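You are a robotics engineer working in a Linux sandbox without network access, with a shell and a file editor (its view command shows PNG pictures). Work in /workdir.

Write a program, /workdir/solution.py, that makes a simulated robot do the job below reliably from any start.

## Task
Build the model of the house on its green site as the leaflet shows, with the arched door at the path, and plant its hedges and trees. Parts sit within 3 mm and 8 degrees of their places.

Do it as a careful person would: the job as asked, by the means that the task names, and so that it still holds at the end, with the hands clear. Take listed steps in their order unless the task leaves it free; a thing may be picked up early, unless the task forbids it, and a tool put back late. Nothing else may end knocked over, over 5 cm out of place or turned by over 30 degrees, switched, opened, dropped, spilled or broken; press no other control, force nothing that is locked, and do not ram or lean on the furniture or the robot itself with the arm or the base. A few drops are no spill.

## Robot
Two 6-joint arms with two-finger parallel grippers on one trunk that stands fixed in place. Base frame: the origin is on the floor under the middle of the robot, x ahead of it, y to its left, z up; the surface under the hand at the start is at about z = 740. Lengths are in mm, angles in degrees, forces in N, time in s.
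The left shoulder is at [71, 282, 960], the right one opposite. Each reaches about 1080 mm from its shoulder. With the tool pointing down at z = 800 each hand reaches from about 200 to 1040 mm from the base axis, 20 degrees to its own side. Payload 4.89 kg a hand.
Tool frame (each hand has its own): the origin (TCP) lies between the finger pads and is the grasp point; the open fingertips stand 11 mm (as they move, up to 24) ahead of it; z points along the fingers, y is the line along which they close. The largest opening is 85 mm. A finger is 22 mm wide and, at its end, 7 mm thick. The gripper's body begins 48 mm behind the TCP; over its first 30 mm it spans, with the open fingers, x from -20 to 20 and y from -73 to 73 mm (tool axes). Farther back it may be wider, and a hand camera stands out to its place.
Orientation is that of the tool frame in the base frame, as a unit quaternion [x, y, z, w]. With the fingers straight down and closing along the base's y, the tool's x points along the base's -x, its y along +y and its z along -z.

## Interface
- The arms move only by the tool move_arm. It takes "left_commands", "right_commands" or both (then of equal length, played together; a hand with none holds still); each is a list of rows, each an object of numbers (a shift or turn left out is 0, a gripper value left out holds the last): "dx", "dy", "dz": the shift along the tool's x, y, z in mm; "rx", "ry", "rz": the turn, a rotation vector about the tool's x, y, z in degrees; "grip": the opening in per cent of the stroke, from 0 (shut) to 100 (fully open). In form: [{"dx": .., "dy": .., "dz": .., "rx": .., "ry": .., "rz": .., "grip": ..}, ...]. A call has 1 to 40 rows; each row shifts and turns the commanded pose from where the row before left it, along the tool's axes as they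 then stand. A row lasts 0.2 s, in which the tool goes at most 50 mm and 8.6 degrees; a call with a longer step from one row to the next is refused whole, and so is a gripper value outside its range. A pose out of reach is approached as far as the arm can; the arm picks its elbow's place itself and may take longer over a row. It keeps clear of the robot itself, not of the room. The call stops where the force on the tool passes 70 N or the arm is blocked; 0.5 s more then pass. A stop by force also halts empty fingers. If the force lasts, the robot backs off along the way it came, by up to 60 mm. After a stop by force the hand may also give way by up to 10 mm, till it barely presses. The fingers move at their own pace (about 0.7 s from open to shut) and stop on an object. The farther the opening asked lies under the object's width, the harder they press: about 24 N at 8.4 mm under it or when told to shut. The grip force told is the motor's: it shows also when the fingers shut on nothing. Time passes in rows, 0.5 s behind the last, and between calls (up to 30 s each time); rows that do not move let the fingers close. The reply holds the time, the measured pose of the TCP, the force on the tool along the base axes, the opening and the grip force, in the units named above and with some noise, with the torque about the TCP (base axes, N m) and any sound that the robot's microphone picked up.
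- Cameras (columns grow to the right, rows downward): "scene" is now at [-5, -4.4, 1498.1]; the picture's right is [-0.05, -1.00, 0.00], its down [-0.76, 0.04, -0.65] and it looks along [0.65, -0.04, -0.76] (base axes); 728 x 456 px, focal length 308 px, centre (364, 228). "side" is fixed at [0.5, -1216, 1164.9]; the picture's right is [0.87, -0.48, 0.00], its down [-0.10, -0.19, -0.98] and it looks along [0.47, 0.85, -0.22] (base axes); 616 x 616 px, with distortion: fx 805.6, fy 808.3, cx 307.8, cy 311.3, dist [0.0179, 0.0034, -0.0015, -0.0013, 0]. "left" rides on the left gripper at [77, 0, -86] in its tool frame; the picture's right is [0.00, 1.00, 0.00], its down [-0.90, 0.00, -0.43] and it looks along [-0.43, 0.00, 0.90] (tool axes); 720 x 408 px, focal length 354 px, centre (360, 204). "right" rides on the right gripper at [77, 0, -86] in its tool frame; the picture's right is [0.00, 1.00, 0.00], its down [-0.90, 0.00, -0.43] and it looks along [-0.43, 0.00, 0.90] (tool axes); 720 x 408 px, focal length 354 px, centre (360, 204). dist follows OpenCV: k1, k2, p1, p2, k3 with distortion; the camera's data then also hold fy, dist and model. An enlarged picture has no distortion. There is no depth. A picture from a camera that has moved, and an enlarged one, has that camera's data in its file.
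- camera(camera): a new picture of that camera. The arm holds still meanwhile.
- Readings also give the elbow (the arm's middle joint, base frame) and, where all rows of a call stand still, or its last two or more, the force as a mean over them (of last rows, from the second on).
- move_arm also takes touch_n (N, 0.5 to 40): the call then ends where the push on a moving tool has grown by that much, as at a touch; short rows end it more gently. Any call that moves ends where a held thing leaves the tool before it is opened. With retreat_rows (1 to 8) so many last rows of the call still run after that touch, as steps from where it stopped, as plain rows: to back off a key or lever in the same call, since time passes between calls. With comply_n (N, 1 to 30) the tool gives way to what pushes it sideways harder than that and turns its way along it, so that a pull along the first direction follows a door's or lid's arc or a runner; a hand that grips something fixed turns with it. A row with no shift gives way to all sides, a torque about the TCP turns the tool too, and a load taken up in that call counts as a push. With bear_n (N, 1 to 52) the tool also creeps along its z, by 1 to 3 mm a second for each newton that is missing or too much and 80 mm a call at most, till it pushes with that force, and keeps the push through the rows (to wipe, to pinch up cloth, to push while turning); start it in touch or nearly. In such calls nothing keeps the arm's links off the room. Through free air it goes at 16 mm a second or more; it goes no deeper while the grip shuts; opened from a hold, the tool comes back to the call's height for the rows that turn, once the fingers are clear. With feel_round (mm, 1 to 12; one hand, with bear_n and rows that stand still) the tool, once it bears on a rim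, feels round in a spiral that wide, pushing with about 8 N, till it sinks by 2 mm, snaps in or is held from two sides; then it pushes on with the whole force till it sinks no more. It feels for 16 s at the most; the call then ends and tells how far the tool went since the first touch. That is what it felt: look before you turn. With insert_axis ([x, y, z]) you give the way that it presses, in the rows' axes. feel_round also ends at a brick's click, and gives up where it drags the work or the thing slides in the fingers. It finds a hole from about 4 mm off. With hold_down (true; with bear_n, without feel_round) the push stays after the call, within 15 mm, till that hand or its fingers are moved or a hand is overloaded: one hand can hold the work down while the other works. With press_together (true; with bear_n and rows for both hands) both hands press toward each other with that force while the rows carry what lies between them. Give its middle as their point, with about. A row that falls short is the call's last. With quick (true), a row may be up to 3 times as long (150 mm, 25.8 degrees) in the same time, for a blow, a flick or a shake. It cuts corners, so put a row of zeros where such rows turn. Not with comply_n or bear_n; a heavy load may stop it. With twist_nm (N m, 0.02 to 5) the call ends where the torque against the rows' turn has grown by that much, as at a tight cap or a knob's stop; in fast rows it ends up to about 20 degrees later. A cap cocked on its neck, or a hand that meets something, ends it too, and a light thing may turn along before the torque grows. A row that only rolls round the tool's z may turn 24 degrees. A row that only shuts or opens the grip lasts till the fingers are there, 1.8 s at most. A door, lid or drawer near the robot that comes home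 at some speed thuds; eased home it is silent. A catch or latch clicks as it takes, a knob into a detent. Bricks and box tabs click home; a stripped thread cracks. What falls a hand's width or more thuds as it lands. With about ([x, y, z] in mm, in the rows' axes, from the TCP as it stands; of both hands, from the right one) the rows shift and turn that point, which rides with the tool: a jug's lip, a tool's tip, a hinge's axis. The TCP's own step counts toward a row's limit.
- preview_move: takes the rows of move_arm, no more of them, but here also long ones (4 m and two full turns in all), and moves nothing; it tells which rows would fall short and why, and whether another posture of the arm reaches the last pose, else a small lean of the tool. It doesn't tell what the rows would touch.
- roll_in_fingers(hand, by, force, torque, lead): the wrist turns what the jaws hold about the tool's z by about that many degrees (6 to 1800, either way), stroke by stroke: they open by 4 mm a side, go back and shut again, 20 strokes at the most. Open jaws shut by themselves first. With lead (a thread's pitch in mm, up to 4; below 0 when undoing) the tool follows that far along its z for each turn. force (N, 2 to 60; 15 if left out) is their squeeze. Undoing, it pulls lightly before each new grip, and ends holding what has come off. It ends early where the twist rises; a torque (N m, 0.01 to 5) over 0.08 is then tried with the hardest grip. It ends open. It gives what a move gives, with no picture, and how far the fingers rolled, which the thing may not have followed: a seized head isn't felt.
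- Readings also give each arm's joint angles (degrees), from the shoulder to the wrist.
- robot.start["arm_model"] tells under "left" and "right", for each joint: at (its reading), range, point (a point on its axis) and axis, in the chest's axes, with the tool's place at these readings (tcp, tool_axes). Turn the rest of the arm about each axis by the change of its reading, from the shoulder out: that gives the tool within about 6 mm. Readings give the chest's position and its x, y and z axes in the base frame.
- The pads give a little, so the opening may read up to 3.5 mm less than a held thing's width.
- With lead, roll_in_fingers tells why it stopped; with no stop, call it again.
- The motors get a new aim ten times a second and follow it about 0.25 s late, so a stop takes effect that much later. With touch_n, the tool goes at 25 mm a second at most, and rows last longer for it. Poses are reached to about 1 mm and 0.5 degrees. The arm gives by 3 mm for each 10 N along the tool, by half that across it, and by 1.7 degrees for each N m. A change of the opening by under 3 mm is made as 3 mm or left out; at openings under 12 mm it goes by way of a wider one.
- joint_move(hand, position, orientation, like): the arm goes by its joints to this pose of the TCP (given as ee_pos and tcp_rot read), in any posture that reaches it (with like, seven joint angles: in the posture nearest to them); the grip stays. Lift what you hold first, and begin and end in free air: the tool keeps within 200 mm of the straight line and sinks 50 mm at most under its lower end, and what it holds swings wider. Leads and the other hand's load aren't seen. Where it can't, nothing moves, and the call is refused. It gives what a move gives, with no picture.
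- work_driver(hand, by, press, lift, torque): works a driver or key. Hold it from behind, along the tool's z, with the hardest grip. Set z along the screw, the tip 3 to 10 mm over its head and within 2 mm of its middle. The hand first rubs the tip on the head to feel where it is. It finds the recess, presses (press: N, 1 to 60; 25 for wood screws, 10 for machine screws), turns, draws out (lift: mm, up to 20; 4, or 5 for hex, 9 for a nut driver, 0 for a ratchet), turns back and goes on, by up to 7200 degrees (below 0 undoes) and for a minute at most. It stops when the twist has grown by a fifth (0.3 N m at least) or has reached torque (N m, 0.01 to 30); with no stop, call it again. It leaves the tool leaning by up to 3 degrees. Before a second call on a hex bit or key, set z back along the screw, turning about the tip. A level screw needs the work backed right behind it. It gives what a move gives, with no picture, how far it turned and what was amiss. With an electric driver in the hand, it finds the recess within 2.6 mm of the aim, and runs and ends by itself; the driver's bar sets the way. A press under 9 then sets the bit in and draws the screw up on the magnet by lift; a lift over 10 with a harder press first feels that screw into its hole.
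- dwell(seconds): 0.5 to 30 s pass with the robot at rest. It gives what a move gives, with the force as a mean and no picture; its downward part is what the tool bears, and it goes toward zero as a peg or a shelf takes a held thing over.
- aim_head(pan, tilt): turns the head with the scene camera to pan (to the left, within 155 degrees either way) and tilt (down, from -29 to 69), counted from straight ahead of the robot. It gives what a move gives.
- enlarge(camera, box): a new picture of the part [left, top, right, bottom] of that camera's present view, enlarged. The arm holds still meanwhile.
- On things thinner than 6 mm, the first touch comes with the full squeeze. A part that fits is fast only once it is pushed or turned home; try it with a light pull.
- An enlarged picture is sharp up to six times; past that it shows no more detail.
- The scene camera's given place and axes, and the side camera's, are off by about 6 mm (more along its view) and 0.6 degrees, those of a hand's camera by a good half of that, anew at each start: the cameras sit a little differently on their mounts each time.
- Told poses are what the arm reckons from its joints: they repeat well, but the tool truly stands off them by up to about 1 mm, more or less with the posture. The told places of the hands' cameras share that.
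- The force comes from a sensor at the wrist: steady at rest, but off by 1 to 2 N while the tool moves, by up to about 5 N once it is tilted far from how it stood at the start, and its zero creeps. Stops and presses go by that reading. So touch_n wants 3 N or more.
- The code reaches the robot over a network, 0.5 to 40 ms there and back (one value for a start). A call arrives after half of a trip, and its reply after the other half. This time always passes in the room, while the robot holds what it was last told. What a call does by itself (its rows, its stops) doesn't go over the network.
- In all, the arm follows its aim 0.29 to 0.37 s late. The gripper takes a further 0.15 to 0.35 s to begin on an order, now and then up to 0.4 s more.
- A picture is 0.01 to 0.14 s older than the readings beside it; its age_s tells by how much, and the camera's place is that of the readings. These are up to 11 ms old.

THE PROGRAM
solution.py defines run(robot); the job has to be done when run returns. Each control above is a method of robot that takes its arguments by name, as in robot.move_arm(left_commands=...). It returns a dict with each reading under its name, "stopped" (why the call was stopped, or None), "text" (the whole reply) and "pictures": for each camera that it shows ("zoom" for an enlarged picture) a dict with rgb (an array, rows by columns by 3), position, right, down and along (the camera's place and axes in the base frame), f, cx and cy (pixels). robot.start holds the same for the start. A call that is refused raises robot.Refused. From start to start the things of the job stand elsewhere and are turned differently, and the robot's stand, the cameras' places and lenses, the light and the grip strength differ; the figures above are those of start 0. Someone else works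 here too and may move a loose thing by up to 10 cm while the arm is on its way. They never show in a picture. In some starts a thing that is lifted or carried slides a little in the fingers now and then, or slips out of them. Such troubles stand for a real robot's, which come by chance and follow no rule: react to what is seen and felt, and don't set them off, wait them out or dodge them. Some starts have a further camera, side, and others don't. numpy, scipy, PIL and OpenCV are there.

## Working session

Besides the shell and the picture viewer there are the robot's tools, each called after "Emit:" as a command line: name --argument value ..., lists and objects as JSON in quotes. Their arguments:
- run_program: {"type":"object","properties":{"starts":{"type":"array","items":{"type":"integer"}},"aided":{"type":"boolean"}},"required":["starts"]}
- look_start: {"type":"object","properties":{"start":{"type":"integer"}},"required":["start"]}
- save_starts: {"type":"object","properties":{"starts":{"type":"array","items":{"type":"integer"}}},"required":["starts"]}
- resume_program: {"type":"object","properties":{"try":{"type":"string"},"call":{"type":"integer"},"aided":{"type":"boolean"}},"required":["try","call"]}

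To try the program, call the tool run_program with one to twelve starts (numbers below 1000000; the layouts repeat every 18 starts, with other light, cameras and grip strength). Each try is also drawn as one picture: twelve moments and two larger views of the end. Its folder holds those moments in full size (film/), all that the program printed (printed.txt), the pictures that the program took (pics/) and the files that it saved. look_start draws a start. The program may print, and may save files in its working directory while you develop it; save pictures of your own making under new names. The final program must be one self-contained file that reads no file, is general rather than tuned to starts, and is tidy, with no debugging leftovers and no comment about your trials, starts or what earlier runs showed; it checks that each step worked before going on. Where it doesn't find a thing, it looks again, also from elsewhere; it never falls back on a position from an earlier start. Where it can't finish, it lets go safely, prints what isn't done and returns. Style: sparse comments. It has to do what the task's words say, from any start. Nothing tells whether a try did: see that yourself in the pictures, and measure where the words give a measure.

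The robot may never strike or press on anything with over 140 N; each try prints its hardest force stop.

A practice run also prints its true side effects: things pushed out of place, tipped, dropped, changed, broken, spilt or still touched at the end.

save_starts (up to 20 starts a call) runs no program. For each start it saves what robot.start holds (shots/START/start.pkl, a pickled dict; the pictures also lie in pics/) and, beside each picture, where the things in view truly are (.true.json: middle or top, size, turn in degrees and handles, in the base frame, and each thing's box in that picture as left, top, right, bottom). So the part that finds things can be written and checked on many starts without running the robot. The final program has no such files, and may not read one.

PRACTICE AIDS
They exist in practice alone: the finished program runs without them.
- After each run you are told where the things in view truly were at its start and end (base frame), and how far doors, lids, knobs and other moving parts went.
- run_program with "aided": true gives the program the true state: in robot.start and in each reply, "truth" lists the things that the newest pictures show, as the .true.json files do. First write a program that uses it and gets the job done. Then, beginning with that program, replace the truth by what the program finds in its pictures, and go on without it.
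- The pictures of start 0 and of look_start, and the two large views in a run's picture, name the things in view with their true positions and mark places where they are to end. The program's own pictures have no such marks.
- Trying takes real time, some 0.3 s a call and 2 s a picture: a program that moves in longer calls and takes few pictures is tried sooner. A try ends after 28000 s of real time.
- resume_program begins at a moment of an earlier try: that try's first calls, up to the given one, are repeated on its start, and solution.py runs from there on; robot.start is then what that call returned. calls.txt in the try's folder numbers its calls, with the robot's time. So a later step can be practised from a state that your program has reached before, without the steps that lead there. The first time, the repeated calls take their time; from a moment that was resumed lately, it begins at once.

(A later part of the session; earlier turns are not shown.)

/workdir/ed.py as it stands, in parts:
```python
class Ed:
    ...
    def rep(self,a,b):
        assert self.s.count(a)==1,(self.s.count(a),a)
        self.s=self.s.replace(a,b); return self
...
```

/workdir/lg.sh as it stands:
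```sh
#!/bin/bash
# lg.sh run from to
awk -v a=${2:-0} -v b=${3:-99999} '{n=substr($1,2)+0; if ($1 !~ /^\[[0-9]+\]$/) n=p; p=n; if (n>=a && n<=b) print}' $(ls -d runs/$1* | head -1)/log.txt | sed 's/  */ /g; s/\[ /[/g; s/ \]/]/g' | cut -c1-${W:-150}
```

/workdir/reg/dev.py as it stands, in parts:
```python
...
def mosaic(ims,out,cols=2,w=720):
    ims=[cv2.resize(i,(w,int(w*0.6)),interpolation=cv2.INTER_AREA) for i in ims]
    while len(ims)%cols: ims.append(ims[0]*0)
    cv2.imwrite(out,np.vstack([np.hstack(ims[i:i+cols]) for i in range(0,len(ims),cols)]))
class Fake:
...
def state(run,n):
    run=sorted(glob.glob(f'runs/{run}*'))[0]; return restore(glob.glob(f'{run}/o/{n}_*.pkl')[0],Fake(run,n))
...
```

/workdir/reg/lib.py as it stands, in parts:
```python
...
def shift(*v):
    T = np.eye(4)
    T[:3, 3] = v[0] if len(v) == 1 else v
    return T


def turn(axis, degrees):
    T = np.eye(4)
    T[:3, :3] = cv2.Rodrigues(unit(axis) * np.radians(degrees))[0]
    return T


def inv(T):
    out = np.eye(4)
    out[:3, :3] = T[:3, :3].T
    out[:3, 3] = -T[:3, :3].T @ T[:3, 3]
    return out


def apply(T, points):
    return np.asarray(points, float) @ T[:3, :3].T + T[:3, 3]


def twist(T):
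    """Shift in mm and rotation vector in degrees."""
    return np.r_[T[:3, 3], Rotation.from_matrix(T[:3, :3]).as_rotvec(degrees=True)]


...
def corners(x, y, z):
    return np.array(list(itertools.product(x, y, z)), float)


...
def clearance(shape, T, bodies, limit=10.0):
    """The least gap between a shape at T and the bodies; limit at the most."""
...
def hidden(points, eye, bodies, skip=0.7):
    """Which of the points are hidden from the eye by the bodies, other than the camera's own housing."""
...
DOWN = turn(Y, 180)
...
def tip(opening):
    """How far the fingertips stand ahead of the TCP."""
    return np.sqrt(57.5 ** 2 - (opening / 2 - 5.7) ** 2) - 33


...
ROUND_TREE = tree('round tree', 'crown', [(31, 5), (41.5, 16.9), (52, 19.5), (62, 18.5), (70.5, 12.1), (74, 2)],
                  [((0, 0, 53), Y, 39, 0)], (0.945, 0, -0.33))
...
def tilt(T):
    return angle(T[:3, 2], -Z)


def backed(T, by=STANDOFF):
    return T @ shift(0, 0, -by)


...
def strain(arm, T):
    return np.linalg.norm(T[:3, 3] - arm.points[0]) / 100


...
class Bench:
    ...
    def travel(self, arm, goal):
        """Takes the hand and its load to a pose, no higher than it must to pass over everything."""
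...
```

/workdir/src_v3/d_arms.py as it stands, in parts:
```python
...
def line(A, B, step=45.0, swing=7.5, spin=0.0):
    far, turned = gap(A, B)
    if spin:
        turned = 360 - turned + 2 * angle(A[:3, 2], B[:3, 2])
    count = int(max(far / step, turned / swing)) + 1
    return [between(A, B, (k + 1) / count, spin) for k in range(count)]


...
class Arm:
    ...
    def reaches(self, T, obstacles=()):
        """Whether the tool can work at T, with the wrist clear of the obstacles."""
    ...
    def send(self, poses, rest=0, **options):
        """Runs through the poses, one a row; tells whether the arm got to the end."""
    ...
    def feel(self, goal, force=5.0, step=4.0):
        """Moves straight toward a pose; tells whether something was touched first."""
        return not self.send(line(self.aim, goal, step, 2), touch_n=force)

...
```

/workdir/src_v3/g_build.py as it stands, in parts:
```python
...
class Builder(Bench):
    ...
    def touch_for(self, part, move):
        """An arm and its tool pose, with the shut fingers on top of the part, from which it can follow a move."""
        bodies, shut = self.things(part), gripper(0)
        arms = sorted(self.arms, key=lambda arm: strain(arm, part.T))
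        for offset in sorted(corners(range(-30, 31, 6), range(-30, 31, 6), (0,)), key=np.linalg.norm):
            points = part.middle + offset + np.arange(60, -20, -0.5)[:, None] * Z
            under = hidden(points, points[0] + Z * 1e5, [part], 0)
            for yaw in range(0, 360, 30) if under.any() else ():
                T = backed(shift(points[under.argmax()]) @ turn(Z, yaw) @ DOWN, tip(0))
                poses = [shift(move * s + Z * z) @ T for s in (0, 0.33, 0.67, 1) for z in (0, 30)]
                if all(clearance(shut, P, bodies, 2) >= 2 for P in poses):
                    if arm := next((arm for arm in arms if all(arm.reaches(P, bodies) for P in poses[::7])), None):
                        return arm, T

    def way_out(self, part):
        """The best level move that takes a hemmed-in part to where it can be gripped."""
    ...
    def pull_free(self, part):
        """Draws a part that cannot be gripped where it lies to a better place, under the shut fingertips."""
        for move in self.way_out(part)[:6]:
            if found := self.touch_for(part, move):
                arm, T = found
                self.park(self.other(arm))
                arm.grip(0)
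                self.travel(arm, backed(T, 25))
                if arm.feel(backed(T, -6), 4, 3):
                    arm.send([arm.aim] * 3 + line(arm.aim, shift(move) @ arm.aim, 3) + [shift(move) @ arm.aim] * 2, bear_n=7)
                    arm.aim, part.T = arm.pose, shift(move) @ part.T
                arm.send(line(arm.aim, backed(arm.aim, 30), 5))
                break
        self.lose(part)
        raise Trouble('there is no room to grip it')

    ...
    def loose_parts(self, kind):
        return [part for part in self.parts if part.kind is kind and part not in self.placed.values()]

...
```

```bash
cd /workdir && W=190 ./lg.sh 031_start502 540 700 | grep -vE "grip |plan|in hand" | cut -c1-170 | head -90
```

```text
[542] measure 0.96/0.78 3 [-0.4 67.7 60.5 0.6 0.5 -0.3] [0.1 0.7 52.6 -0.1 -0. 0.1] [-0.5 1.1 -1.2 1.]
[543] send r 1 miss [-0.8 0.5 0.3] [-0.1 0.1 -0.3] F [0.5 0.1 0.2] T [-4 -2 0] w 6.1 
[545] send r 8 miss [-0.8 -0.1 0.4] [-0.1 0.1 -0.3] F [0.5 0.5 -0.8] T [-6 10 -1] w 14.1 
[548] measure 0.94/0.79 3 [-1.1 67.8 60.8 -0. -0.2 -0.] [-0. 0.6 52.6 -0.1 -0. 0.1] [-0.5 0.5 -0.9 0.]
[548] DONE 12 [1.5 0.2]
[548] STEP 13 roof
[549] send r 14 miss [-2.2 0.8 0.3] [0.1 0.2 -0.4] F [-0.2 -0.6 0.7] T [7 2 -1] w 14.1 
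[553] measure 0.98/0.76 3 [50.8 0.9 60.9 -0.1 -0.2 90.2] [-0. 0.7 52.7 -0. -0. 0.1] [-0.7 0.5 -0.8 0.]
[553] askew 9 0.2
[553] measure 0.95/0.44 3 [-51. 0.8 60.8 -0.1 -0. 90.4] [-0. 0.6 52.7 -0. -0.1 0.1] [-0.4 0.5 -0.9 0.]
[553] askew 10 0.0
[553] measure 0.95/0.90 3 [-0.3 -66.3 61.6 -0.2 -0. 0.1] [-0. 0.7 52.7 -0. -0. 0.1] [-0.8 0.4 -0.1 0.]
[553] askew 11 0.2
[553] measure 0.94/0.76 3 [0.1 67.9 60.9 0.1 0. -0.1] [-0. 0.7 52.7 -0. -0.1 0.1] [0.8 0.5 -0.8 0.]
[553] askew 12 0.1
[554] send r 9 miss [-0.2 0.2 0.1] [0.1 -0.1 -0.1] F [0. -0.3 -0.3] T [3 4 1] w 85.1 
[557] inspect 1s [-170.2 -271.9 -21.8 -0. 0. -0.] [-0.9 0.9 -0. 0.]
[559] send r 3 miss [-0.1 0.2 0.] [0. -0.2 -0.1] F [-0.2 -0.2 -0.1] T [2 2 2] w 38.1 
[560] send r 16 6 miss [-0.5 0.3 -0.7] [0.1 0.3 -0.1] F [0.5 0. 0.1] T [-2 8 0] w 38.1 
[561] send r 1 miss [-0.5 0.3 -0.6] [0.1 0.3 -0.1] F [0.5 0.1 0.3] T [-3 9 -1] w 38.1 
[563] send r 8 miss [-0.2 0.3 -0.4] [0.1 0.3 -0.1] F [-0.3 0.2 -2.1] T [-3 -2 -1] w 28.0 
[564] send r 21 miss [-0.2 1.1 -2.1] [-0.2 0.3 0.3] F [-0.2 0.2 -1.] T [-3 0 3] w 28.0 
[567] measure 0.94/0.73 3 [-0.3 1.4 140.7 -0.3 -0.2 0.3] [0. 0.7 53. 0.1 -0.1 0.2] [-0.7 1.1 -0.6 0.]
[568] send r 7 10 miss [-0.1 -0.4 -0.7] [0.1 -0.1 0.1] F [-0.2 0.4 -1.2] T [-6 0 2] w 28.0 
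[569] send r 4 7 miss [0.1 -0.2 -1.] [-0.1 -0.1 0.1] F [0.4 0.5 -0.1] T [-13 10 2] w 28.0 
[570] send r 2 8 miss [0.1 -0.2 0.9] [0. -0.2 -0.] F [0.3 0.8 3.9] T [-4 11 14] w 28.0 
[573] measure 0.93/0.73 3 [-0.2 -0.1 109.9 0. -0.1 -0.] [-0. 0.6 52.6 -0. 0. 0.1] [-0.6 0.5 -0.3 0.]
[574] send r 1 miss [0.3 0. -0.6] [0.1 -0.1 -0.2] F [0. 0.3 0.9] T [-5 4 3] w 28.0 
[576] send r 8 miss [0.3 0.2 -0.9] [0.1 -0.1 -0.2] F [-0.2 0.6 -0.2] T [-11 2 -1] w 36.0 
[579] measure 0.95/0.79 3 [-0. -0.1 109.9 0. -0. -0.2] [0.1 0.5 52.7 -0. 0. -0.] [-0.4 0.6 -0.3 0.]
[579] DONE 13 [0.2 0.2]
[579] STEP 14 chimney
[580] send r 12 miss [0.4 -0.3 -0.7] [0.2 0.2 -0.1] F [-0.8 0. 0.7] T [-1 -7 -9] w 36.0 
[582] send l 9 miss [-0.3 0.4 -0.4] [0.2 -0.1 -0.] F [-0.1 0.2 0.5] T [-3 -1 -3] w 85.1 
[585] inspect 1s [-131.8 307.8 -21.9 -0.1 -0.4 -40.8] [0. 0.7 -0.5 0.]
[587] send l 3 miss [0.5 -0. 0.3] [-0.2 0.1 0.1] F [0.1 0.2 0.5] T [-3 3 0] w 28.0 
[588] send l 16 6 miss [0.3 0.1 -0.7] [-0.2 0.1 0.1] F [0.1 -0.4 0.4] T [5 2 0] w 28.0 
[589] send l 1 miss [0.3 0.1 -0.6] [-0.2 0.1 0.1] F [0.1 -0.3 0.4] T [5 3 0] w 28.0 
[591] send l 7 miss [0.1 0.3 -0.6] [0.2 0. 0.1] F [0. -0.2 -0.1] T [2 -2 -2] w 17.9 
[592] TEST DROP chimney 18 [27.6 45.3 148.8]
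[592] TROUBLE it slipped out of the fingers
[593] send l 13 miss [0.7 -0.1 0.7] [0.1 -0. -0.2] F [0.4 -2.5 -0.6] T [24 0 0] w 27.5 
[598] send r 13 miss [0. 0.2 -1.8] [-0. -0.2 -0.1] F [0. 0.6 -0.6] T [-9 4 3] w 85.1 
[600] send r 15 miss [0.5 -0.2 0.1] [-0.2 0.3 0.3] F [-0.2 0.6 0.8] T [-8 1 0] w 85.1 
[602] send r 11 miss [-1.6 0.1 -1.1] [0.1 -0.1 -0.2] F [-0.1 -0.5 1.6] T [1 5 -1] w 85.1 
[602] HUNT 35s chimney missing 0 (array([32. , 45.3, 140.9]), 13, array([-0.3, 0.9, -0.8, 12.]))
[605] SURVEY 1s missing []
[605] STEP 14 chimney
[606] send r 13 miss [-0.3 0.1 -0.4] [0.1 -0.1 0.1] F [-0.3 0.8 0.5] T [-13 0 -1] w 85.1 
[609] inspect 1s [27.5 45.5 119.6 0.7 11.2 -0.6] [-0.5 0.8 -0.6 12.]
[611] send r 3 miss [0.6 0. 0.5] [0.2 0.3 0.1] F [0.4 0.6 0.1] T [-9 9 2] w 27.5 
[612] send r 16 6 miss [0.3 -0.3 -0.8] [-0.5 -0.2 0.1] F [0.3 0.5 0.6] T [-9 9 1] w 27.5 
[613] send r 1 miss [0.3 -0.3 -0.6] [-0.4 -0.2 0.1] F [0.4 0.4 0.6] T [-7 11 2] w 27.5 
[615] send r 7 miss [0.4 -0. -0.5] [-0.4 -0.3 0.1] F [0.3 0.7 -1.] T [-11 8 0] w 17.9 
[616] send r 21 miss [-0.1 0.3 -0.5] [-0.2 0. -0.4] F [-0.1 0.1 1.2] T [-4 1 0] w 17.9 
[619] measure 0.79/0.74 3 [28.7 48.6 151.9 0.9 -0.4 89.6] [1.1 1.1 110.1 1.3 0.1 -0.2] [0.6 2.9 1.1 1.]
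[620] send r 7 10 miss [0.3 -0.3 2.4] [-0.3 -0.3 0.3] F [-0.2 0.3 5.4] T [-7 1 0] w 17.9 
[621] send r 5 7 miss [0.5 -0.4 11.9] [-0. -0.7 0.3] F [0.5 0.2 2.4] T [-2 4 0] w 17.9 STOP the force on the tool changed by as much as was asked; the 
[622] send r 1 miss [-1.3 0.2 -1.1] [-0.1 0.4 -0.] F [0.5 0. 0.7] T [0 7 1] w 17.9 
[623] send r 4 10 miss [-0.1 0.7 2.1] [0.2 0.6 -0.2] F [-1. -0.3 6.4] T [3 -8 -2] w 17.9 
[624] send r 5 7 miss [0.3 0.4 11.8] [-0. 0.6 -0.1] F [0.1 0. 3.6] T [-1 -5 0] w 17.9 STOP the force on the tool changed by as much as was asked; the 
[625] send r 2 miss [-1.3 0. -0.9] [0.1 0.1 0.] F [0. 0.1 0.5] T [-1 2 -2] w 17.9 
[626] send r 4 10 miss [-0.5 -0.2 1.8] [-0. -0. -0.2] F [0.7 -0.1 5.9] T [0 1 1] w 17.9 
[627] send r 5 7 miss [-0.4 -0.2 11.5] [0.1 -0.1 -0.2] F [0.7 -0.2 2.4] T [1 6 1] w 17.9 STOP the force on the tool changed by as much as was asked; the 
[628] send r 2 miss [0.1 -0.1 -0.3] [-0. 0.2 0.1] F [0.1 -0.1 0.9] T [0 2 -1] w 17.9 
[629] send r 4 10 miss [-0.4 0.5 2.] [0.2 -0.2 -0.2] F [0.4 0.3 5.1] T [-5 0 0] w 17.9 
[630] send r 5 7 miss [0.3 0.5 11.3] [0.1 -0.1 -0.2] F [-0.1 0.1 3.5] T [-2 -2 0] w 17.9 STOP the force on the tool changed by as much as was asked; the 
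[631] send r 2 miss [-1.4 0.1 -0.6] [-0. 0.2 0.1] F [0.2 -0.4 0.5] T [5 5 -1] w 17.9 
[632] send r 4 10 miss [-0.7 0.5 1.8] [-0.3 -0. 0.4] F [-0.7 0.4 4.5] T [-3 5 0] w 17.9 
[633] send r 5 7 miss [-0.2 0.4 11.4] [-0.4 -0. 0.4] F [0.1 0.1 3.] T [-2 -3 -3] w 17.9 STOP the force on the tool changed by as much as was asked; the 
[634] send r 7 miss [-0.7 -0.6 -0.7] [0. 0. 0.] F [0.1 -0.2 0.6] T [3 2 -1] w 17.9 
[635] send r 3 miss [-1. -1. -0.4] [0.1 0. -0.1] F [-0.2 0.2 0.8] T [-4 -1 -1] w 17.9 
[638] measure 0.81/0.77 3 [27.3 46. 150.7 1.1 -1. 89.9] [1.3 3. 110.7 1.9 -0.1 0.4] [0.1 3.2 1. 0.]
[639] send r 7 10 miss [-0.2 0. 0.7] [-0. 0.2 0.1] F [0.2 0.3 4.] T [-6 4 1] w 17.9 
[640] send r 5 7 miss [0. 0.3 10.4] [-0. 0.2 0.1] F [0. -0.1 2.9] T [-2 0 2] w 17.9 STOP the force on the tool changed by as much as was asked; the 
[641] send r 1 miss [0.1 0.1 -0.4] [0. 0. 0.] F [0.6 -0.2 0.7] T [1 10 3] w 17.9 
[642] send r 4 10 miss [0.1 0.4 1.] [-0. 0.2 0.1] F [-0.5 0.2 4.1] T [-3 1 1] w 17.9 
[643] send r 5 7 miss [0.5 0.4 10.5] [0.3 -0.2 -0.5] F [0.3 -0.1 3.1] T [2 7 2] w 17.9 STOP the force on the tool changed by as much as was asked; the 
[644] send r 2 miss [-1. -0.3 -0.7] [-0.1 0.1 0.] F [0.3 0. 0.6] T [-1 6 0] w 17.9 
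[645] send r 4 10 miss [-0.4 -0.1 0.8] [-0. 0.3 0.1] F [0.6 -0.1 3.6] T [-2 1 1] w 17.9 
[646] send r 5 7 miss [-0.2 -0.2 10.4] [-0.2 0.3 0.1] F [0.3 -0.3 3.] T [0 4 1] w 17.9 STOP the force on the tool changed by as much as was asked; the 
[647] send r 1 miss [0. 0. -0.9] [0.2 0. 0.] F [0.1 0.2 0.7] T [-3 1 1] w 17.9 
[648] send r 4 10 miss [-0.8 -0.5 0.7] [-0.1 -0.2 0.] F [0.2 -0.2 3.5] T [2 2 0] w 17.9 
[649] send r 5 7 miss [-0.5 -0.5 10.3] [-0.2 -0.1 0.1] F [0.3 0. 2.3] T [0 3 1] w 17.9 STOP the force on the tool changed by as much as was asked; the 
[650] send r 1 miss [0.1 0.1 -1.] [0. 0. 0.] F [0. 0.3 0.6] T [-3 2 0] w 17.9 
[651] send r 4 10 miss [-0.2 0. 0.8] [0.4 -0.2 0.] F [0.3 0.3 3.4] T [-4 6 0] w 17.9 
[652] send r 5 7 miss [0.2 0. 10.4] [0.4 -0.2 0.] F [-0.1 0.4 2.7] T [-3 -4 -1] w 17.9 STOP the force on the tool changed by as much as was asked; the 
[653] send r 7 miss [-0.5 -0.1 0.2] [-0.1 0.1 0.] F [0. 0.2 0.4] T [-5 0 -1] w 17.9 
[654] send r 40 miss [-0.7 0.4 -0.1] [-0. 0.4 -0.1] F [0.3 1.1 -0.3] T [-18 8 3] w 17.9 
[657] measure 0.78/0.47 3 [28.1 53.7 151.9 0.9 1.4 -90.] [-0.1 3.2 112.5 1.9 -0.1 0.2] [-0. 1.7 1.1 3.]
```

```bash
cd /workdir && python3 - <<'E'
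from dev import *
f=Fake('runs/031_start502',0)
for n in (579,609,619,638,657,700,760,len(f.R)-1):
    while not f.R[n].get('truth'): n-=1
    print(n,[(t['name'][:9],*[int(c) for c in t['centre']],int(t['yaw']),t['tilt']) for t in f.R[n]['truth'] if t['centre'][2]>830])
ns=[n for n in sorted(f.files) if 607<=n<=640][:9]
mosaic([cv2.imread(f.files[n]) for n in ns],'v/b.jpg',3,640); print(ns)
E
W=190 ./lg.sh 031_start502 657 2000 | grep -E "measure|TROUBLE|inspect|PUT" | head -30
```

```text
579 [('long slat', 751, -50, 862, 90, 0), ('long slat', 649, -49, 862, 90, 0), ('short sla', 700, 17, 862, 180, 0), ('low glaze', 700, -117, 862, 0, 0), ('canopy fl', 682, -50, 852, -90, 0), ('flat roof', 700, -50, 900, -90, 0)]
609 [('long slat', 751, -50, 862, 90, 0), ('long slat', 649, -49, 862, 90, 0), ('short sla', 700, 17, 862, 180, 0), ('low glaze', 700, -117, 862, 0, 0), ('canopy fl', 682, -50, 852, -90, 0), ('flat roof', 700, -50, 900, -90, 0), ('chimney', 732, -5, 915, 180, 12)]
619 [('long slat', 751, -50, 862, 90, 0), ('long slat', 648, -49, 862, 90, 1), ('short sla', 700, 17, 862, 180, 0), ('low glaze', 700, -118, 862, 0, 1), ('canopy fl', 682, -50, 852, -90, 0), ('flat roof', 699, -42, 903, -90, 2), ('chimney', 728, -4, 946, -90, 1)]
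638 [('long slat', 751, -49, 862, 90, 0), ('long slat', 649, -49, 862, 90, 0), ('short sla', 700, 17, 862, 180, 2), ('low glaze', 700, -118, 862, 0, 3), ('canopy fl', 682, -50, 852, -90, 0), ('flat roof', 699, -43, 903, -90, 2), ('chimney', 727, -7, 945, -90, 0)]
657 [('long slat', 751, -49, 862, 90, 0), ('long slat', 649, -49, 862, 90, 0), ('short sla', 700, 17, 862, 180, 2), ('low glaze', 701, -118, 862, 0, 2), ('canopy fl', 682, -50, 852, -90, 0), ('flat roof', 700, -43, 903, -90, 2), ('chimney', 728, 2, 946, 90, 3)]
700 [('long slat', 751, -49, 862, 90, 0), ('long slat', 649, -49, 862, 90, 0), ('short sla', 700, 15, 862, 180, 8), ('low glaze', 701, -119, 862, 0, 6), ('canopy fl', 682, -49, 852, -90, 0), ('flat roof', 700, -50, 903, -89, 2), ('chimney', 727, -5, 917, -180, 2)]
760 [('long slat', 751, -49, 862, 90, 0), ('long slat', 649, -49, 862, 90, 0), ('short sla', 701, 15, 862, 180, 7), ('low glaze', 701, -119, 862, 0, 7), ('canopy fl', 682, -49, 852, -90, 0), ('flat roof', 700, -51, 903, -89, 2), ('chimney', 727, -5, 917, 180, 2)]
935 [('long slat', 751, -48, 862, 90, 0), ('long slat', 649, -48, 862, 90, 0), ('short sla', 700, 16, 862, 180, 7), ('low glaze', 701, -118, 862, 0, 7), ('canopy fl', 682, -49, 852, -90, 0), ('flat roof', 699, -51, 903, -89, 2), ('chimney', 726, -5, 917, 0, 2)]
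[607, 608, 609, 617, 618, 619, 636, 637, 638]
[657] measure 0.78/0.47 3 [28.1 53.7 151.9 0.9 1.4 -90.] [-0.1 3.2 112.5 1.9 -0.1 0.2] [-0. 1.7 1.1 3.]
[676] measure 0.85/0.78 3 [28.3 50.1 152.7 1.7 -0.1 0.4] [1. 4.9 111.9 2. -0.1 0.2] [-1. 1.1 1. 3.]
[688] measure 0.81/0.71 3 [27.8 45.2 120.9 0.4 3.3 -0.2] [-0.6 4.3 113.1 1.3 0.2 -0.3] [-0.3 0.7 -0.9 2.]
[694] measure 0.85/0.85 3 [27.1 46.8 120.9 3. 0.9 1.2] [-0.7 3.3 113.4 1.9 0.1 0.9] [0.2 1.3 -0.8 2.]
[694] TROUBLE it does not sit right
[702] measure 0.93/0.86 3 [27.6 46.1 121.1 1.5 -0.2 -0.1] [-0.6 2.3 113.3 2.1 0. 0.9] [0.2 1.2 -0.7 2.]
[706] inspect 1s [26.9 46. 120.9 1.3 2.2 0.5] [0.4 1.2 -0.9 2.]
[716] measure 0.84/0.90 3 [26.8 48.6 156.4 1.2 -2.9 1.4] [0.2 0.3 112.4 2. -0.1 0.9] [-0.7 0.8 -0.4 2.]
[722] measure 0.71/0.91 3 [27.5 46.3 120.9 0.2 1.5 0.6] [0.2 0.1 112.2 1.8 0.1 0.9] [-0.3 0.9 -0.9 2.]
[728] measure 0.93/0.88 3 [27.6 45.9 121. 1.7 -0.2 -0.1] [0.2 -0.1 112.3 2. -0. 0.8] [0.2 0.9 -0.7 2.]
[728] TROUBLE it does not sit right
[736] measure 0.92/0.86 3 [27.5 45.9 121.1 1.7 -0.1 -0.1] [0.1 -0.1 112.5 2. -0.1 0.8] [0.1 0.9 -0.6 2.]
[740] inspect 1s [27.4 46.1 121. 2.1 0.9 -0.5] [0.4 0.9 -0.7 2.]
[750] measure 0.79/0.84 3 [27.5 46.8 155.6 1.3 -1.8 0.5] [-0.4 -0.6 112.5 1.8 -0.1 0.8] [-0.5 0.9 -0.1 1.]
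[756] measure 0.69/0.83 3 [27.8 46.3 120.8 0.2 1.1 0.2] [0.2 0.1 112.1 1.8 0.1 0.8] [-0.1 0.9 -0.9 1.]
[762] measure 0.91/0.92 3 [27.3 45.9 121.1 1.4 0.1 -1.1] [0. 0.1 112.5 1.9 -0.1 0.8] [-0. 0.9 -0.6 2.]
[762] TROUBLE it does not sit right
[770] measure 0.93/0.86 3 [27.5 46.1 121.1 1.7 -0.1 -0.4] [0. 0.2 112.5 2. -0.1 0.8] [0.1 1.1 -0.6 2.]
[774] inspect 1s [27.3 46.3 121.2 2.2 0.3 -0.6] [0.1 1.1 -0.5 2.]
[784] measure 0.87/0.62 3 [26.7 46.3 154.9 1.3 -1.2 91.] [-0.2 -0.2 112.3 1.9 -0.1 0.3] [0.4 1.3 0.1 1.]
[790] measure 0.80/0.51 3 [27.8 44.5 121.2 -1.3 1.3 89.8] [-0.2 -0.4 112.1 1.8 0.1 0.3] [-0.5 0.7 -0.6 0.]
[796] measure 0.79/0.82 3 [28.2 45.3 120.8 0.7 -1.4 90.] [-0. -0.3 112.3 1.9 -0.1 0.3] [-0.3 0.4 -1. 2.]
[796] TROUBLE it does not sit right
[804] measure 0.92/0.86 3 [27.9 45.4 121.1 1.2 -1.3 89.5] [-0.2 -0.2 112.5 2. -0. 0.3] [-0.5 0.4 -0.7 2.]
[808] inspect 1s [27.9 45.6 121. 2.2 -1.2 89.] [-0.2 0.4 -0.8 2.]
[818] measure 0.79/0.82 3 [28.7 47.4 155.6 2.8 -2. -0.4] [-0.2 -0.3 112.4 1.8 -0. 0.1] [-0.4 0.9 -0.2 3.]
[824] measure 0.72/0.81 3 [26.8 45.8 121.3 -0. 1.3 0.2] [-0.5 -0.3 112.1 1.8 0.1 0.6] [-0.1 0.4 -0.5 2.]
[830] measure 0.92/0.92 3 [26.8 45.5 120.9 1.5 0.1 -0.4] [-0.6 -0.2 112.4 1.9 -0.1 0.6] [-0.5 0.5 -0.8 2.]
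[830] TROUBLE it does not sit right
[838] measure 0.93/0.86 3 [26.8 45.6 121.1 1.5 -0.1 -0.2] [-0.7 -0.2 112.5 2. -0.1 0.6] [-0.6 0.6 -0.7 2.]
```

View /workdir/v/b.jpg

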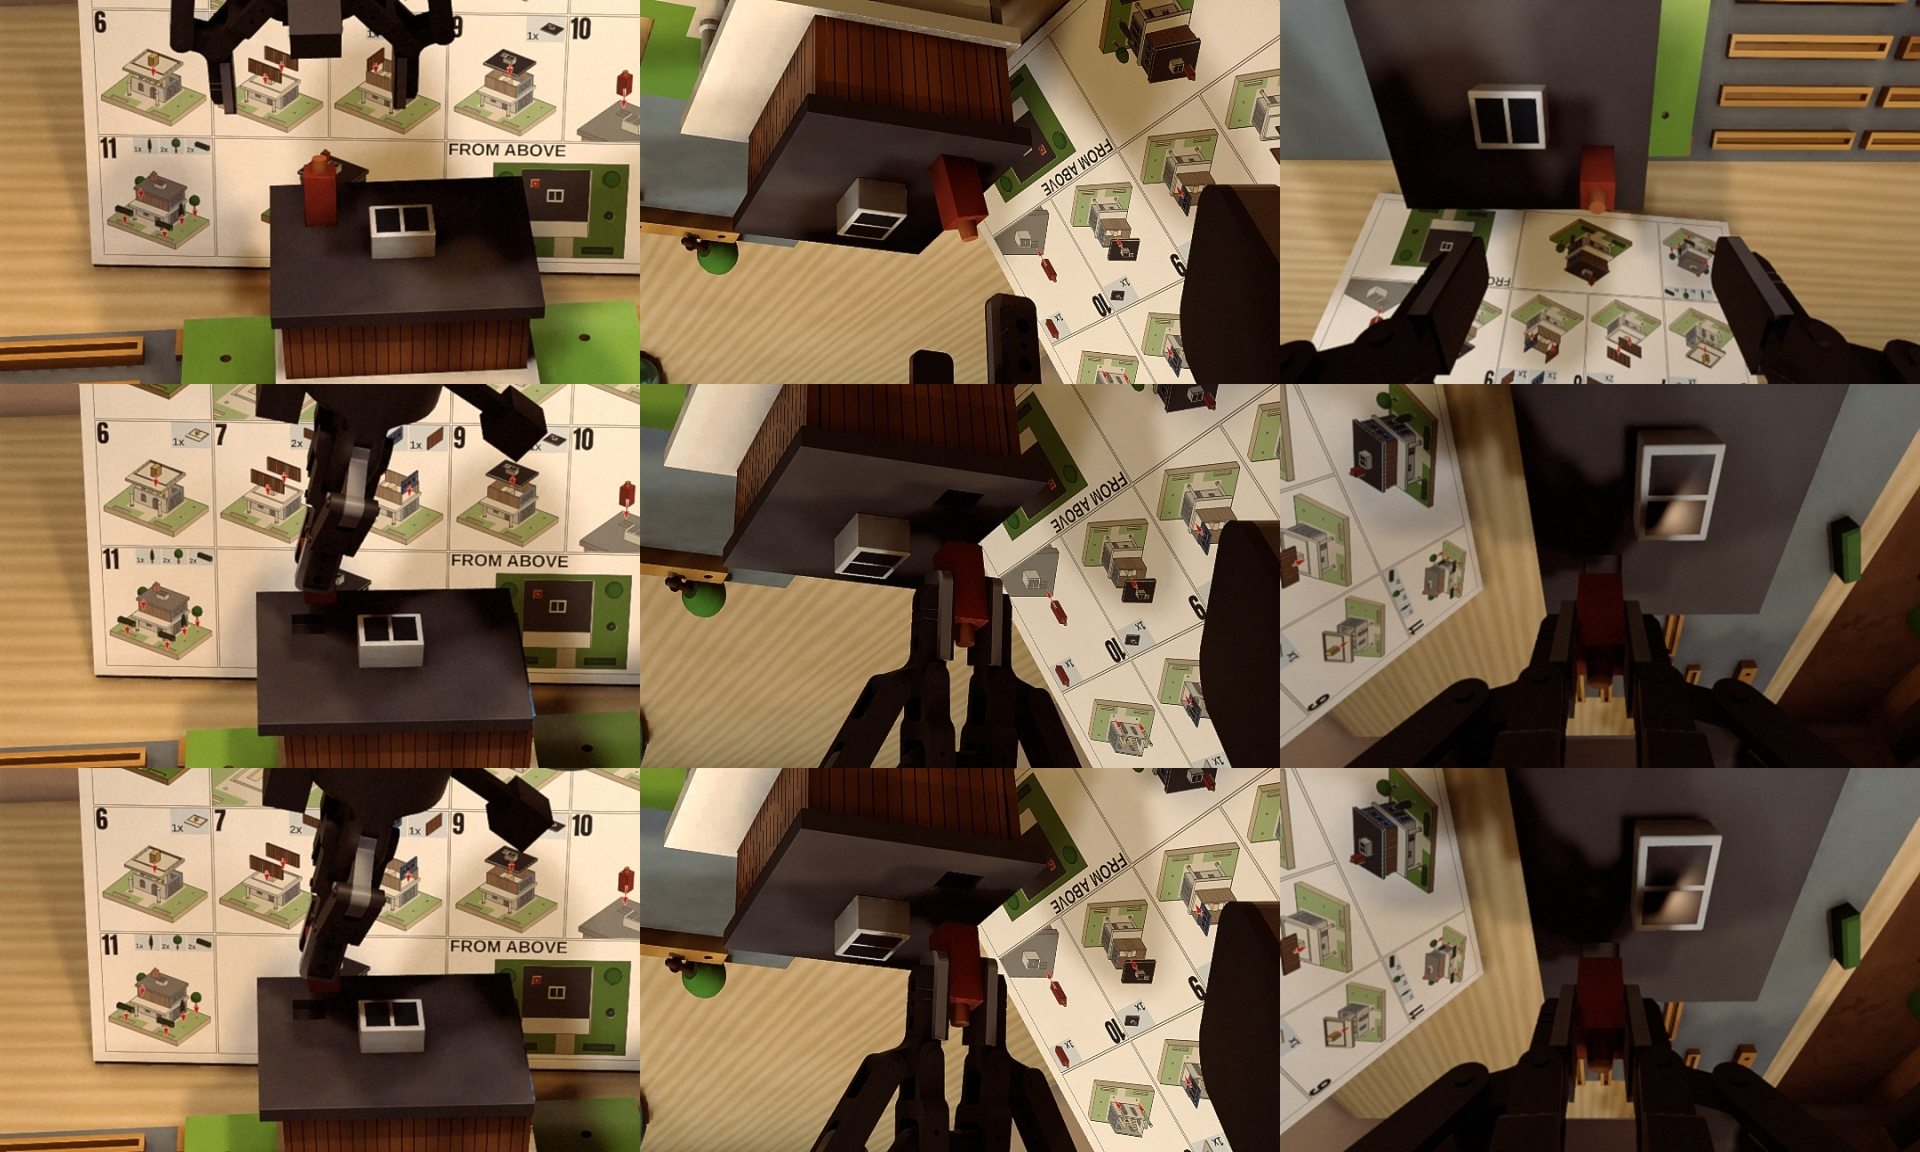

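```bash
cd /workdir && W=190 ./lg.sh 031_start506 750 800 | grep -vE "send|grip " | head -20; ls runs/031_start506/o | grep -E "^7[5-9][0-9]_"; python3 - <<'E'
from dev import *
f=Fake('runs/031_start506',0)
ns=[n for n in sorted(f.files) if 755<=n<=766][:6]
mosaic([cv2.imread(f.files[n]) for n in ns],'v/b.jpg',3,640); print(ns)
E
cat h0.txt h1.txt
```

```text
[754] TEST DROP round tree 11 [39.4 -121.9 107.4]
[754] TROUBLE it slipped out of the fingers
[764] HUNT 10s round tree missing 0 (array([118.8, -64.9, -19.]), 76, '')
[767] SURVEY 1s missing []
[767] STEP 17 round tree
[767] plan 10s None
[767] STAND UP False [121.4 -29.1 -28. 75.9 -4.4 -1.3]
[767] WAY OUT 21s [-0. -78.] [-0. -126.] [-0. -48.] [0. 30.]
[775] HUNT 24s round tree missing 0 (array([119.1, -64.5, -19.8]), 76, '')
[778] SURVEY 1s missing []
[778] STEP 17 round tree
[778] plan 9s None
[778] STAND UP False [121.4 -28.7 -28.8 75.9 -3.7 -1.7]
[778] WAY OUT 18s [-0. -126.] [-0. -78.] [-0. -48.] [-0. -30.]
[786] HUNT 24s round tree missing 0 (array([119. , -64.5, -19.6]), 76, '')
[789] SURVEY 1s missing []
[789] STEP 17 round tree
[789] plan 9s None
[789] STAND UP False [121.4 -28.7 -28.6 75.7 -6.2 1.3]
[789] WAY OUT 18s [-0. -126.] [-0. -78.] [-0. -48.] [-0. -30.]
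754_hunt.pkl
764_survey.pkl
767_hunt.pkl
767_step.pkl
775_survey.pkl
778_hunt.pkl
778_step.pkl
786_survey.pkl
789_hunt.pkl
789_step.pkl
797_survey.pkl
[757, 758, 759, 761, 763, 765]
023 13 534 round tree was 1 range 1 7s -> [(0, 1)]
023 13 648 hedge was 88 range 22 22s -> [(0, 88)]
023 15 525 chimney was 1 range 70 5s -> [(0, 1)]
023 8 286 canopy floor was 0 range 30 17s -> [(0, 0)]
023 8 601 round tree was 77 range 134 23s -> [(0, 77)]
023 13 561 round tree was 76 range 52 23s -> [(0, 76)]
```

View /workdir/v/b.jpg

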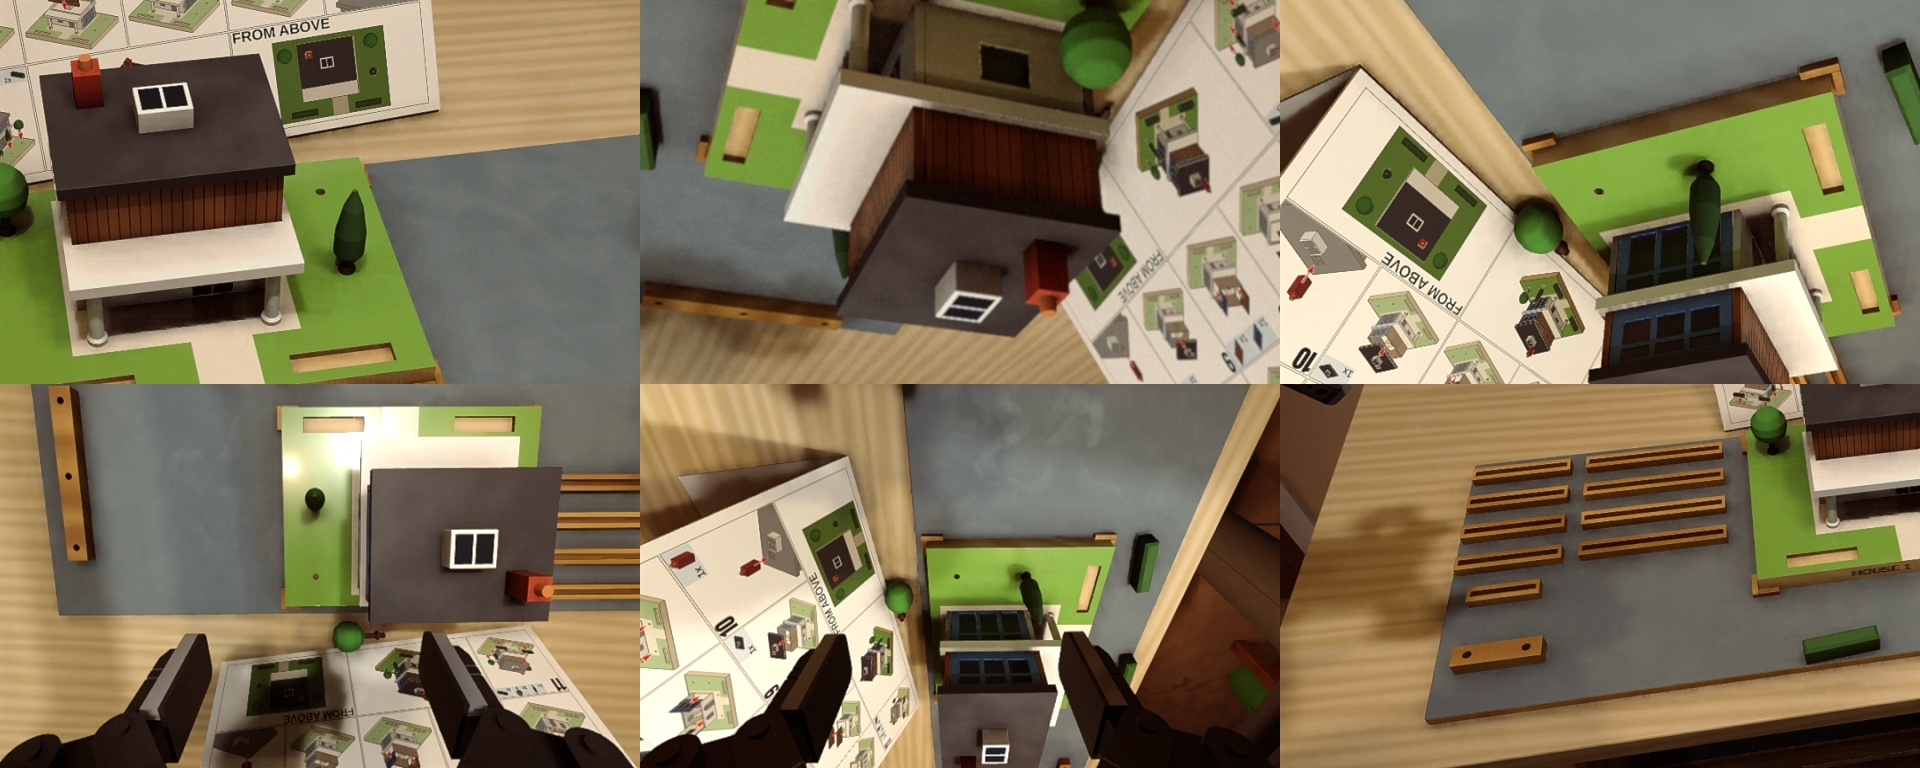

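```bash
cd /workdir && cat src/d_arms.py | sed -n 1,140p
```

```text
# ---------------------------------------------------------------- the arms

class Trouble(Exception):
    """A step did not go as it should; weight is how many of the step's attempts that uses up."""
    weight = 1


class Unseen(Trouble):
    weight = 4


class Dropped(Trouble):
    def __init__(self, part):
        super().__init__('it slipped out of the fingers')
        self.part = part


def between(A, B, s, spin=0.0):
    """The pose a share s of the way from A to B; spin adds whole turns about the tool's z."""
    lean = align(A[:3, 2], B[:3, 2])
    roll = heading(A[:3, :3].T @ lean[:3, :3].T @ B[:3, 0])
    T = untwist(twist(lean) * s) @ A @ turn(Z, (roll + spin) * s)
    return placed(T, A[:3, 3] + s * (B[:3, 3] - A[:3, 3]))


def line(A, B, step=45.0, swing=7.5, spin=0.0):
    far, turned = gap(A, B)
    if spin:
        turned = 360 - turned + 2 * angle(A[:3, 2], B[:3, 2])
    count = int(max(far / step, turned / swing)) + 1
    return [between(A, B, (k + 1) / count, spin) for k in range(count)]


@lru_cache(None)
def link(length, radius):
    return Shape().solid([apply(turn(Z, a), (radius, 0, z)) for a in range(0, 360, 45) for z in (-radius, length + radius)])


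class Arm:
    def __init__(self, robot, side):
        self.robot, self.side = robot, side
        self.read(robot.start)
        self.aim = self.pose
        model = robot.start['arm_model'][side]
        chest = np.array(robot.start['chest axes'], float)
        self.live = [k for k, (low, high) in enumerate(model['range']) if high > low]
        self.limits = np.array(model['range'], float)[self.live]
        self.limits[2, 0] += 14  # an elbow that is nearly straight leaves no room to lift
        self.points = np.array(model['point'], float)[self.live] @ chest + robot.start['chest position']
        self.axes = unit(np.array(model['axis'], float)[self.live] @ chest)
        self.zero, self.zero_pose = self.joints, self.pose
        self.outward = np.sign(self.points[0, 1])
        self.home = shift(self.points[0] + [290, 270 * self.outward, 110]) @ DOWN
        self.load = self.hold = None  # the part in the fingers, and the tool's pose on it
        self.beside = []  # the other hand where it is parked

    def read(self, reply):
        self.reply = reply
        self.pose = shift(reply[self.side + '_ee_pos'])
        self.pose[:3, :3] = Rotation.from_quat(reply[self.side + '_tcp_rot']).as_matrix()
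        self.force = np.array(reply[self.side + '_force'], float)
        self.width = reply[self.side + '_gripper_width']

    @property
    def joints(self):
        return np.array(self.reply[self.side + '_joint angles'], float)[self.live]

    def forward(self, joints):
        T, points, axes = np.eye(4), [], []
        for point, axis, change in zip(self.points, self.axes, joints - self.zero):
            points.append(apply(T, point))
            axes.append(T[:3, :3] @ axis)
            step = turn(axis, change)
            T = T @ placed(step, point - step[:3, :3] @ point)
        return T @ self.zero_pose, np.array(points), np.array(axes)

    def bodies(self, grow=0.0):
        _, points, axes = self.forward(self.joints)
        elbow = points[2] + axes[2] * (axes[2] @ (points[1] - points[2]))
        points = [points[1], elbow, *points[2:]]
        links = [Body(link(round(np.linalg.norm(b - a)), radius), placed(align(Z, b - a), a))
                 for a, b, radius in zip(points, points[1:], (65, 75, 55, 55, 55))]
        return links + [Body(gripper(round(self.width), grow), self.pose)]

    def trace(self, joints, poses, margin):
        """The joint angles at the end of a run of poses, or None where the arm cannot follow; the last joint is unbounded."""
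        low, high = np.minimum(self.limits[:, 0] + margin, joints - 1), np.maximum(self.limits[:, 1] - margin, joints + 1)
        for goal in poses:
            for _ in range(12):
                T, points, axes = self.forward(joints)
                miss = np.r_[(goal[:3, 3] - T[:3, 3]) / 300, np.radians(twist(goal @ inv(T))[3:])]
                if np.abs(miss).max() < 0.002:
                    break
                J = np.c_[np.cross(axes, T[:3, 3] - points) / 300, axes].T
                joints = joints + np.degrees(np.clip(np.linalg.solve(J.T @ J + 1e-4 * np.eye(6), J.T @ miss), -0.4, 0.4))
            else:
                return None
            if ((joints < low) | (joints > high))[:-1].any() or np.linalg.norm(np.cross(axes[3], axes[5])) < 0.3:
                return None
        return joints

    def reaches(self, T, obstacles=()):
        """Whether the tool can work at T, with the wrist clear of the obstacles."""
        joints = self.trace(self.zero, line(self.zero_pose, T, 250, 60), 14)
        if joints is None or abs((joints[-1] + 180) % 360 - 180) > self.limits[-1, 1] - 7:
            return False
        _, points, _ = self.forward(joints)
        wrist = np.vstack([np.linspace(a, b, 4) for a, b in zip(points[2:], points[3:])])
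        if any(body.shape.distance(apply(inv(body.world), wrist), 70) < 70 for body in (*obstacles, *self.beside)):
            return False
        return clearance(gripper(85), T, self.beside, 40) >= 40

    def way(self, start, joints, goal, step=45.0):
        """Poses from start to goal that keep the wrist within its stops, and the joint angles at the end."""
        roll = heading(start[:3, :3].T @ align(goal[:3, 2], start[:3, 2])[:3, :3] @ goal[:3, 0])
        for spin in (0, -360 * np.sign(roll)):
            poses = line(start, goal, step, spin=spin)
            end = self.trace(joints, poses[3::4] + poses[-1:], 6)
            if end is not None and abs(end[-1]) < self.limits[-1, 1] - 1:
                return poses, end
        raise Trouble('out of reach')

    def send(self, poses, rest=0, **options):
        """Runs through the poses, one a row; tells whether the arm got to the end."""
        rows = []
        for A, B in zip([self.aim] + poses, poses):
            rows.append(dict(zip(('dx', 'dy', 'dz', 'rx', 'ry', 'rz'), twist(inv(A) @ B).tolist())))
        rows += [{}] * rest
        for k in range(0, len(rows), 40):
            self.read(self.robot.move_arm(**{self.side + '_commands': rows[k:k + 40]}, **options))
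            self.aim = (poses[:k + 40] or [self.aim])[-1]
            far, turned = gap(self.pose, self.aim)
            why = self.reply['stopped'] or ''
            short = bool(why) or far > 6 or turned > 3
            if short:
                self.aim = self.pose
            if self.load:
                self.load.T = self.pose @ inv(self.hold)
```

```bash
cd /workdir && python3 - <<'E'
from ed import Ed
with Ed('src/g_build.py') as e:
    e.rep('''        arms = sorted(self.arms, key=lambda arm: strain(arm, part.T))
        for offset in sorted(corners(range(-30, 31, 6), range(-30, 31, 6), (0,)), key=np.linalg.norm):
            points = part.middle + offset + np.arange(60, -20, -0.5)[:, None] * Z
            under = hidden(points, points[0] + Z * 1e5, [part], 0)
            for yaw in range(0, 360, 30) if under.any() else ():
                T = backed(shift(points[under.argmax()]) @ turn(Z, yaw) @ DOWN, tip(0))
                poses = [shift(move * s + Z * z) @ T for s in (0, 0.33, 0.67, 1) for z in (0, 30)]
                if all(clearance(shut, P, bodies, 2) >= 2 for P in poses):
                    if arm := next((arm for arm in arms if all(arm.reaches(P, bodies) for P in poses[::7])), None):
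                        return arm, T
''','''        arms, tops = sorted(self.arms, key=lambda arm: strain(arm, part.T)), []
        for offset in sorted(corners(range(-30, 31, 6), range(-30, 31, 6), (0,)), key=np.linalg.norm):
            points = part.middle + offset + np.arange(60, -20, -0.5)[:, None] * Z
            tops += list(points[hidden(points, points[0] + Z * 1e5, [part], 0)][:1])
        tops = [top for top in tops if part.kind.order or top[2] > np.max(tops, 0)[2] - 1]
        for lean, top, yaw in itertools.product((0, 15, -15, 30, -30, 45, -45), tops, range(0, 360, 30)):
            T = backed(shift(top) @ turn(Z, yaw) @ turn(Y, lean) @ DOWN, tip(0))
            poses = [shift(move * s + Z * z) @ T for s in (0, 0.33, 0.67, 1) for z in (0, 30)]
            if all(clearance(shut, P, bodies, 2) >= 2 for P in poses):
                if arm := next((arm for arm in arms if all(arm.reaches(P, bodies) for P in poses[::7])), None):
                    return arm, T
''')
    e.rep('''                self.travel(arm, backed(T, 25))
                if arm.feel(backed(T, -6), 4, 3):
                    arm.send([arm.aim] * 3 + line(arm.aim, shift(move) @ arm.aim, 3) + [shift(move) @ arm.aim] * 2, bear_n=7)
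                    arm.aim, part.T = arm.pose, shift(move) @ part.T
                arm.send(line(arm.aim, backed(arm.aim, 30), 5))
''','''                self.travel(arm, shift(0, 0, 25) @ T)
                if arm.feel(shift(0, 0, -6) @ T, 4, 3):
                    end = shift(move) @ arm.aim
                    arm.send([arm.aim] * 3 + line(arm.aim, end, 3) + [end] * 2, bear_n=7, insert_axis=(-T[2, :3]).tolist())
                    arm.aim, part.T = arm.pose, shift(move) @ part.T
                arm.send(line(arm.aim, shift(0, 0, 30) @ arm.aim, 5))
''')
E
./build.sh; cat > t28.py <<'E'
from dev import *
b=state('031_start506',767); p=b.loose_parts(ROUND_TREE)[0]
t=time.time(); moves=b.way_out(p); print(moves,time.time()-t)
for m in moves[:6]:
    t=time.time(); f=b.touch_for(p,m); print(m,f and (f[0].side,twist(inv(b.site.T)@f[1]),tilt(f[1]),f[1][:3,2],apply(inv(b.site.T)@f[1],Z*tip(0))),time.time()-t)
E
python3 t28.py; sed -n 140,205p src/d_arms.py
```

```text
[array([ -0., -78.,   0.]), array([  -0., -126.,    0.]), array([ -0., -48.,   0.]), array([ 0., 30.,  0.]), array([ -0., -30.,   0.]), array([ 0., 18.,  0.]), array([-9.  , 15.59,  0.  ]), array([ -9.  , -15.59,   0.  ]), array([ -0., -18.,   0.])] 32.7875394821167
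[ -0. -78.   0.] ('right', array([ 125.07,  -82.94,   27.38,   -0.05, -165.01,    0.  ]), np.float64(14.999999999999996), array([-0.26,  0.  , -0.97]), array([118.81, -82.93,   3.99])) 0.13365387916564941
[  -0. -126.    0.] ('right', array([ 125.07,  -82.94,   27.38,   -0.05, -165.01,    0.  ]), np.float64(14.999999999999996), array([-0.26,  0.  , -0.97]), array([118.81, -82.93,   3.99])) 0.2162468433380127
[ -0. -48.   0.] ('right', array([ 125.07,  -82.94,   27.38,   -0.05, -165.01,    0.  ]), np.float64(14.999999999999996), array([-0.26,  0.  , -0.97]), array([118.81, -82.93,   3.99])) 0.15352869033813477
[ 0. 30.  0.] ('right', array([ 124.24,  -79.8 ,   27.38,   42.76, -159.8 ,    5.64]), np.float64(14.999999999999996), array([-0.22, -0.13, -0.97]), array([118.81, -82.93,   3.99])) 0.2129201889038086
[ -0. -30.   0.] ('right', array([ 125.07,  -82.94,   27.38,   -0.05, -165.01,    0.  ]), np.float64(14.999999999999996), array([-0.26,  0.  , -0.97]), array([118.81, -82.93,   3.99])) 0.18337082862854004
[ 0. 18.  0.] ('right', array([ 125.07,  -82.94,   27.38,   -0.05, -165.01,    0.  ]), np.float64(14.999999999999996), array([-0.26,  0.  , -0.97]), array([118.81, -82.93,   3.99])) 0.1143944263458252
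                self.load.T = self.pose @ inv(self.hold)
                if self.width < 2 or 'left the tool' in why:
                    part, self.load = self.load, None
                    raise Dropped(part)
            if 'passed its limit' in why:
                raise Trouble('the hand ran into something')
            if short:
                return False
        return True

    def go(self, *goals, step=45.0):
        """Moves through free air, with a pause at each goal, and takes out the drift of the aim."""
        poses, joints, start = [], self.joints, self.aim
        for goal in goals:
            if max(gap(start, goal)) > 0.2:
                more, joints = self.way(start, joints, goal, step)
                poses, start = poses + more + [goal] * 2, goal
        if not self.send(poses):
            raise Trouble('stopped on the way')
        self.aim = between(self.aim, self.pose, 0.75)

    def feel(self, goal, force=5.0, step=4.0):
        """Moves straight toward a pose; tells whether something was touched first."""
        return not self.send(line(self.aim, goal, step, 2), touch_n=force)

    def grip(self, opening):
        self.read(self.robot.move_arm(**{self.side + '_commands': [{'grip': float(np.clip(opening / 0.85, 0, 100))}, {}]}))


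class Eye:
    """A camera, on a hand or on the head."""

    def __init__(self, robot, arm=None):
        self.robot, self.arm, self.name = robot, arm, arm.side if arm else 'scene'
        self.mount, self.play = Mount(), (0.8, 0.2) if arm else (0.3, 0.03)
        self.lens = View(robot.start['pictures'][self.name], self.mount)
        self.parked = None  # how the camera stands off its told pose while the arm is parked

    @property
    def view(self):
        """The camera's geometry as it stands now."""
        if self.arm:
            self.lens.slack.T = self.arm.pose @ CAMERA
        return self.lens

    def whole(self, covers):
        picture = self.robot.camera(camera=self.name)['pictures'][self.name]
        self.lens = View(picture, self.mount)
        return View(picture, self.mount, covers, self.play)

    def closeup(self, point, width, covers):
        view = self.view
        half = view.size / 2 * np.clip(width * view.scale(point) / view.size[0], 1 / 6, 1)
        middle = np.clip(view.project(point), half, view.size - half)
        box = np.r_[middle - half, middle + half].round(1).tolist()
        view = View(self.robot.enlarge(camera=self.name, box=box)['pictures']['zoom'], self.mount, covers, self.play)
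        if self.parked is not None and gap(self.arm.pose, self.arm.home)[0] < 10:
            view.slack.anchor = view.slack.T = view.slack.T @ self.parked
            view.play = view.play / 2
        return view


def looking_at(point, far, yaw, pitch):
    """The tool pose whose camera looks at a point, toward yaw and by pitch off the vertical."""
    T = turn(Z, yaw) @ turn(Y, 25.5 - pitch) @ DOWN
    return placed(T, point - apply(T @ CAMERA, Z * far))
```

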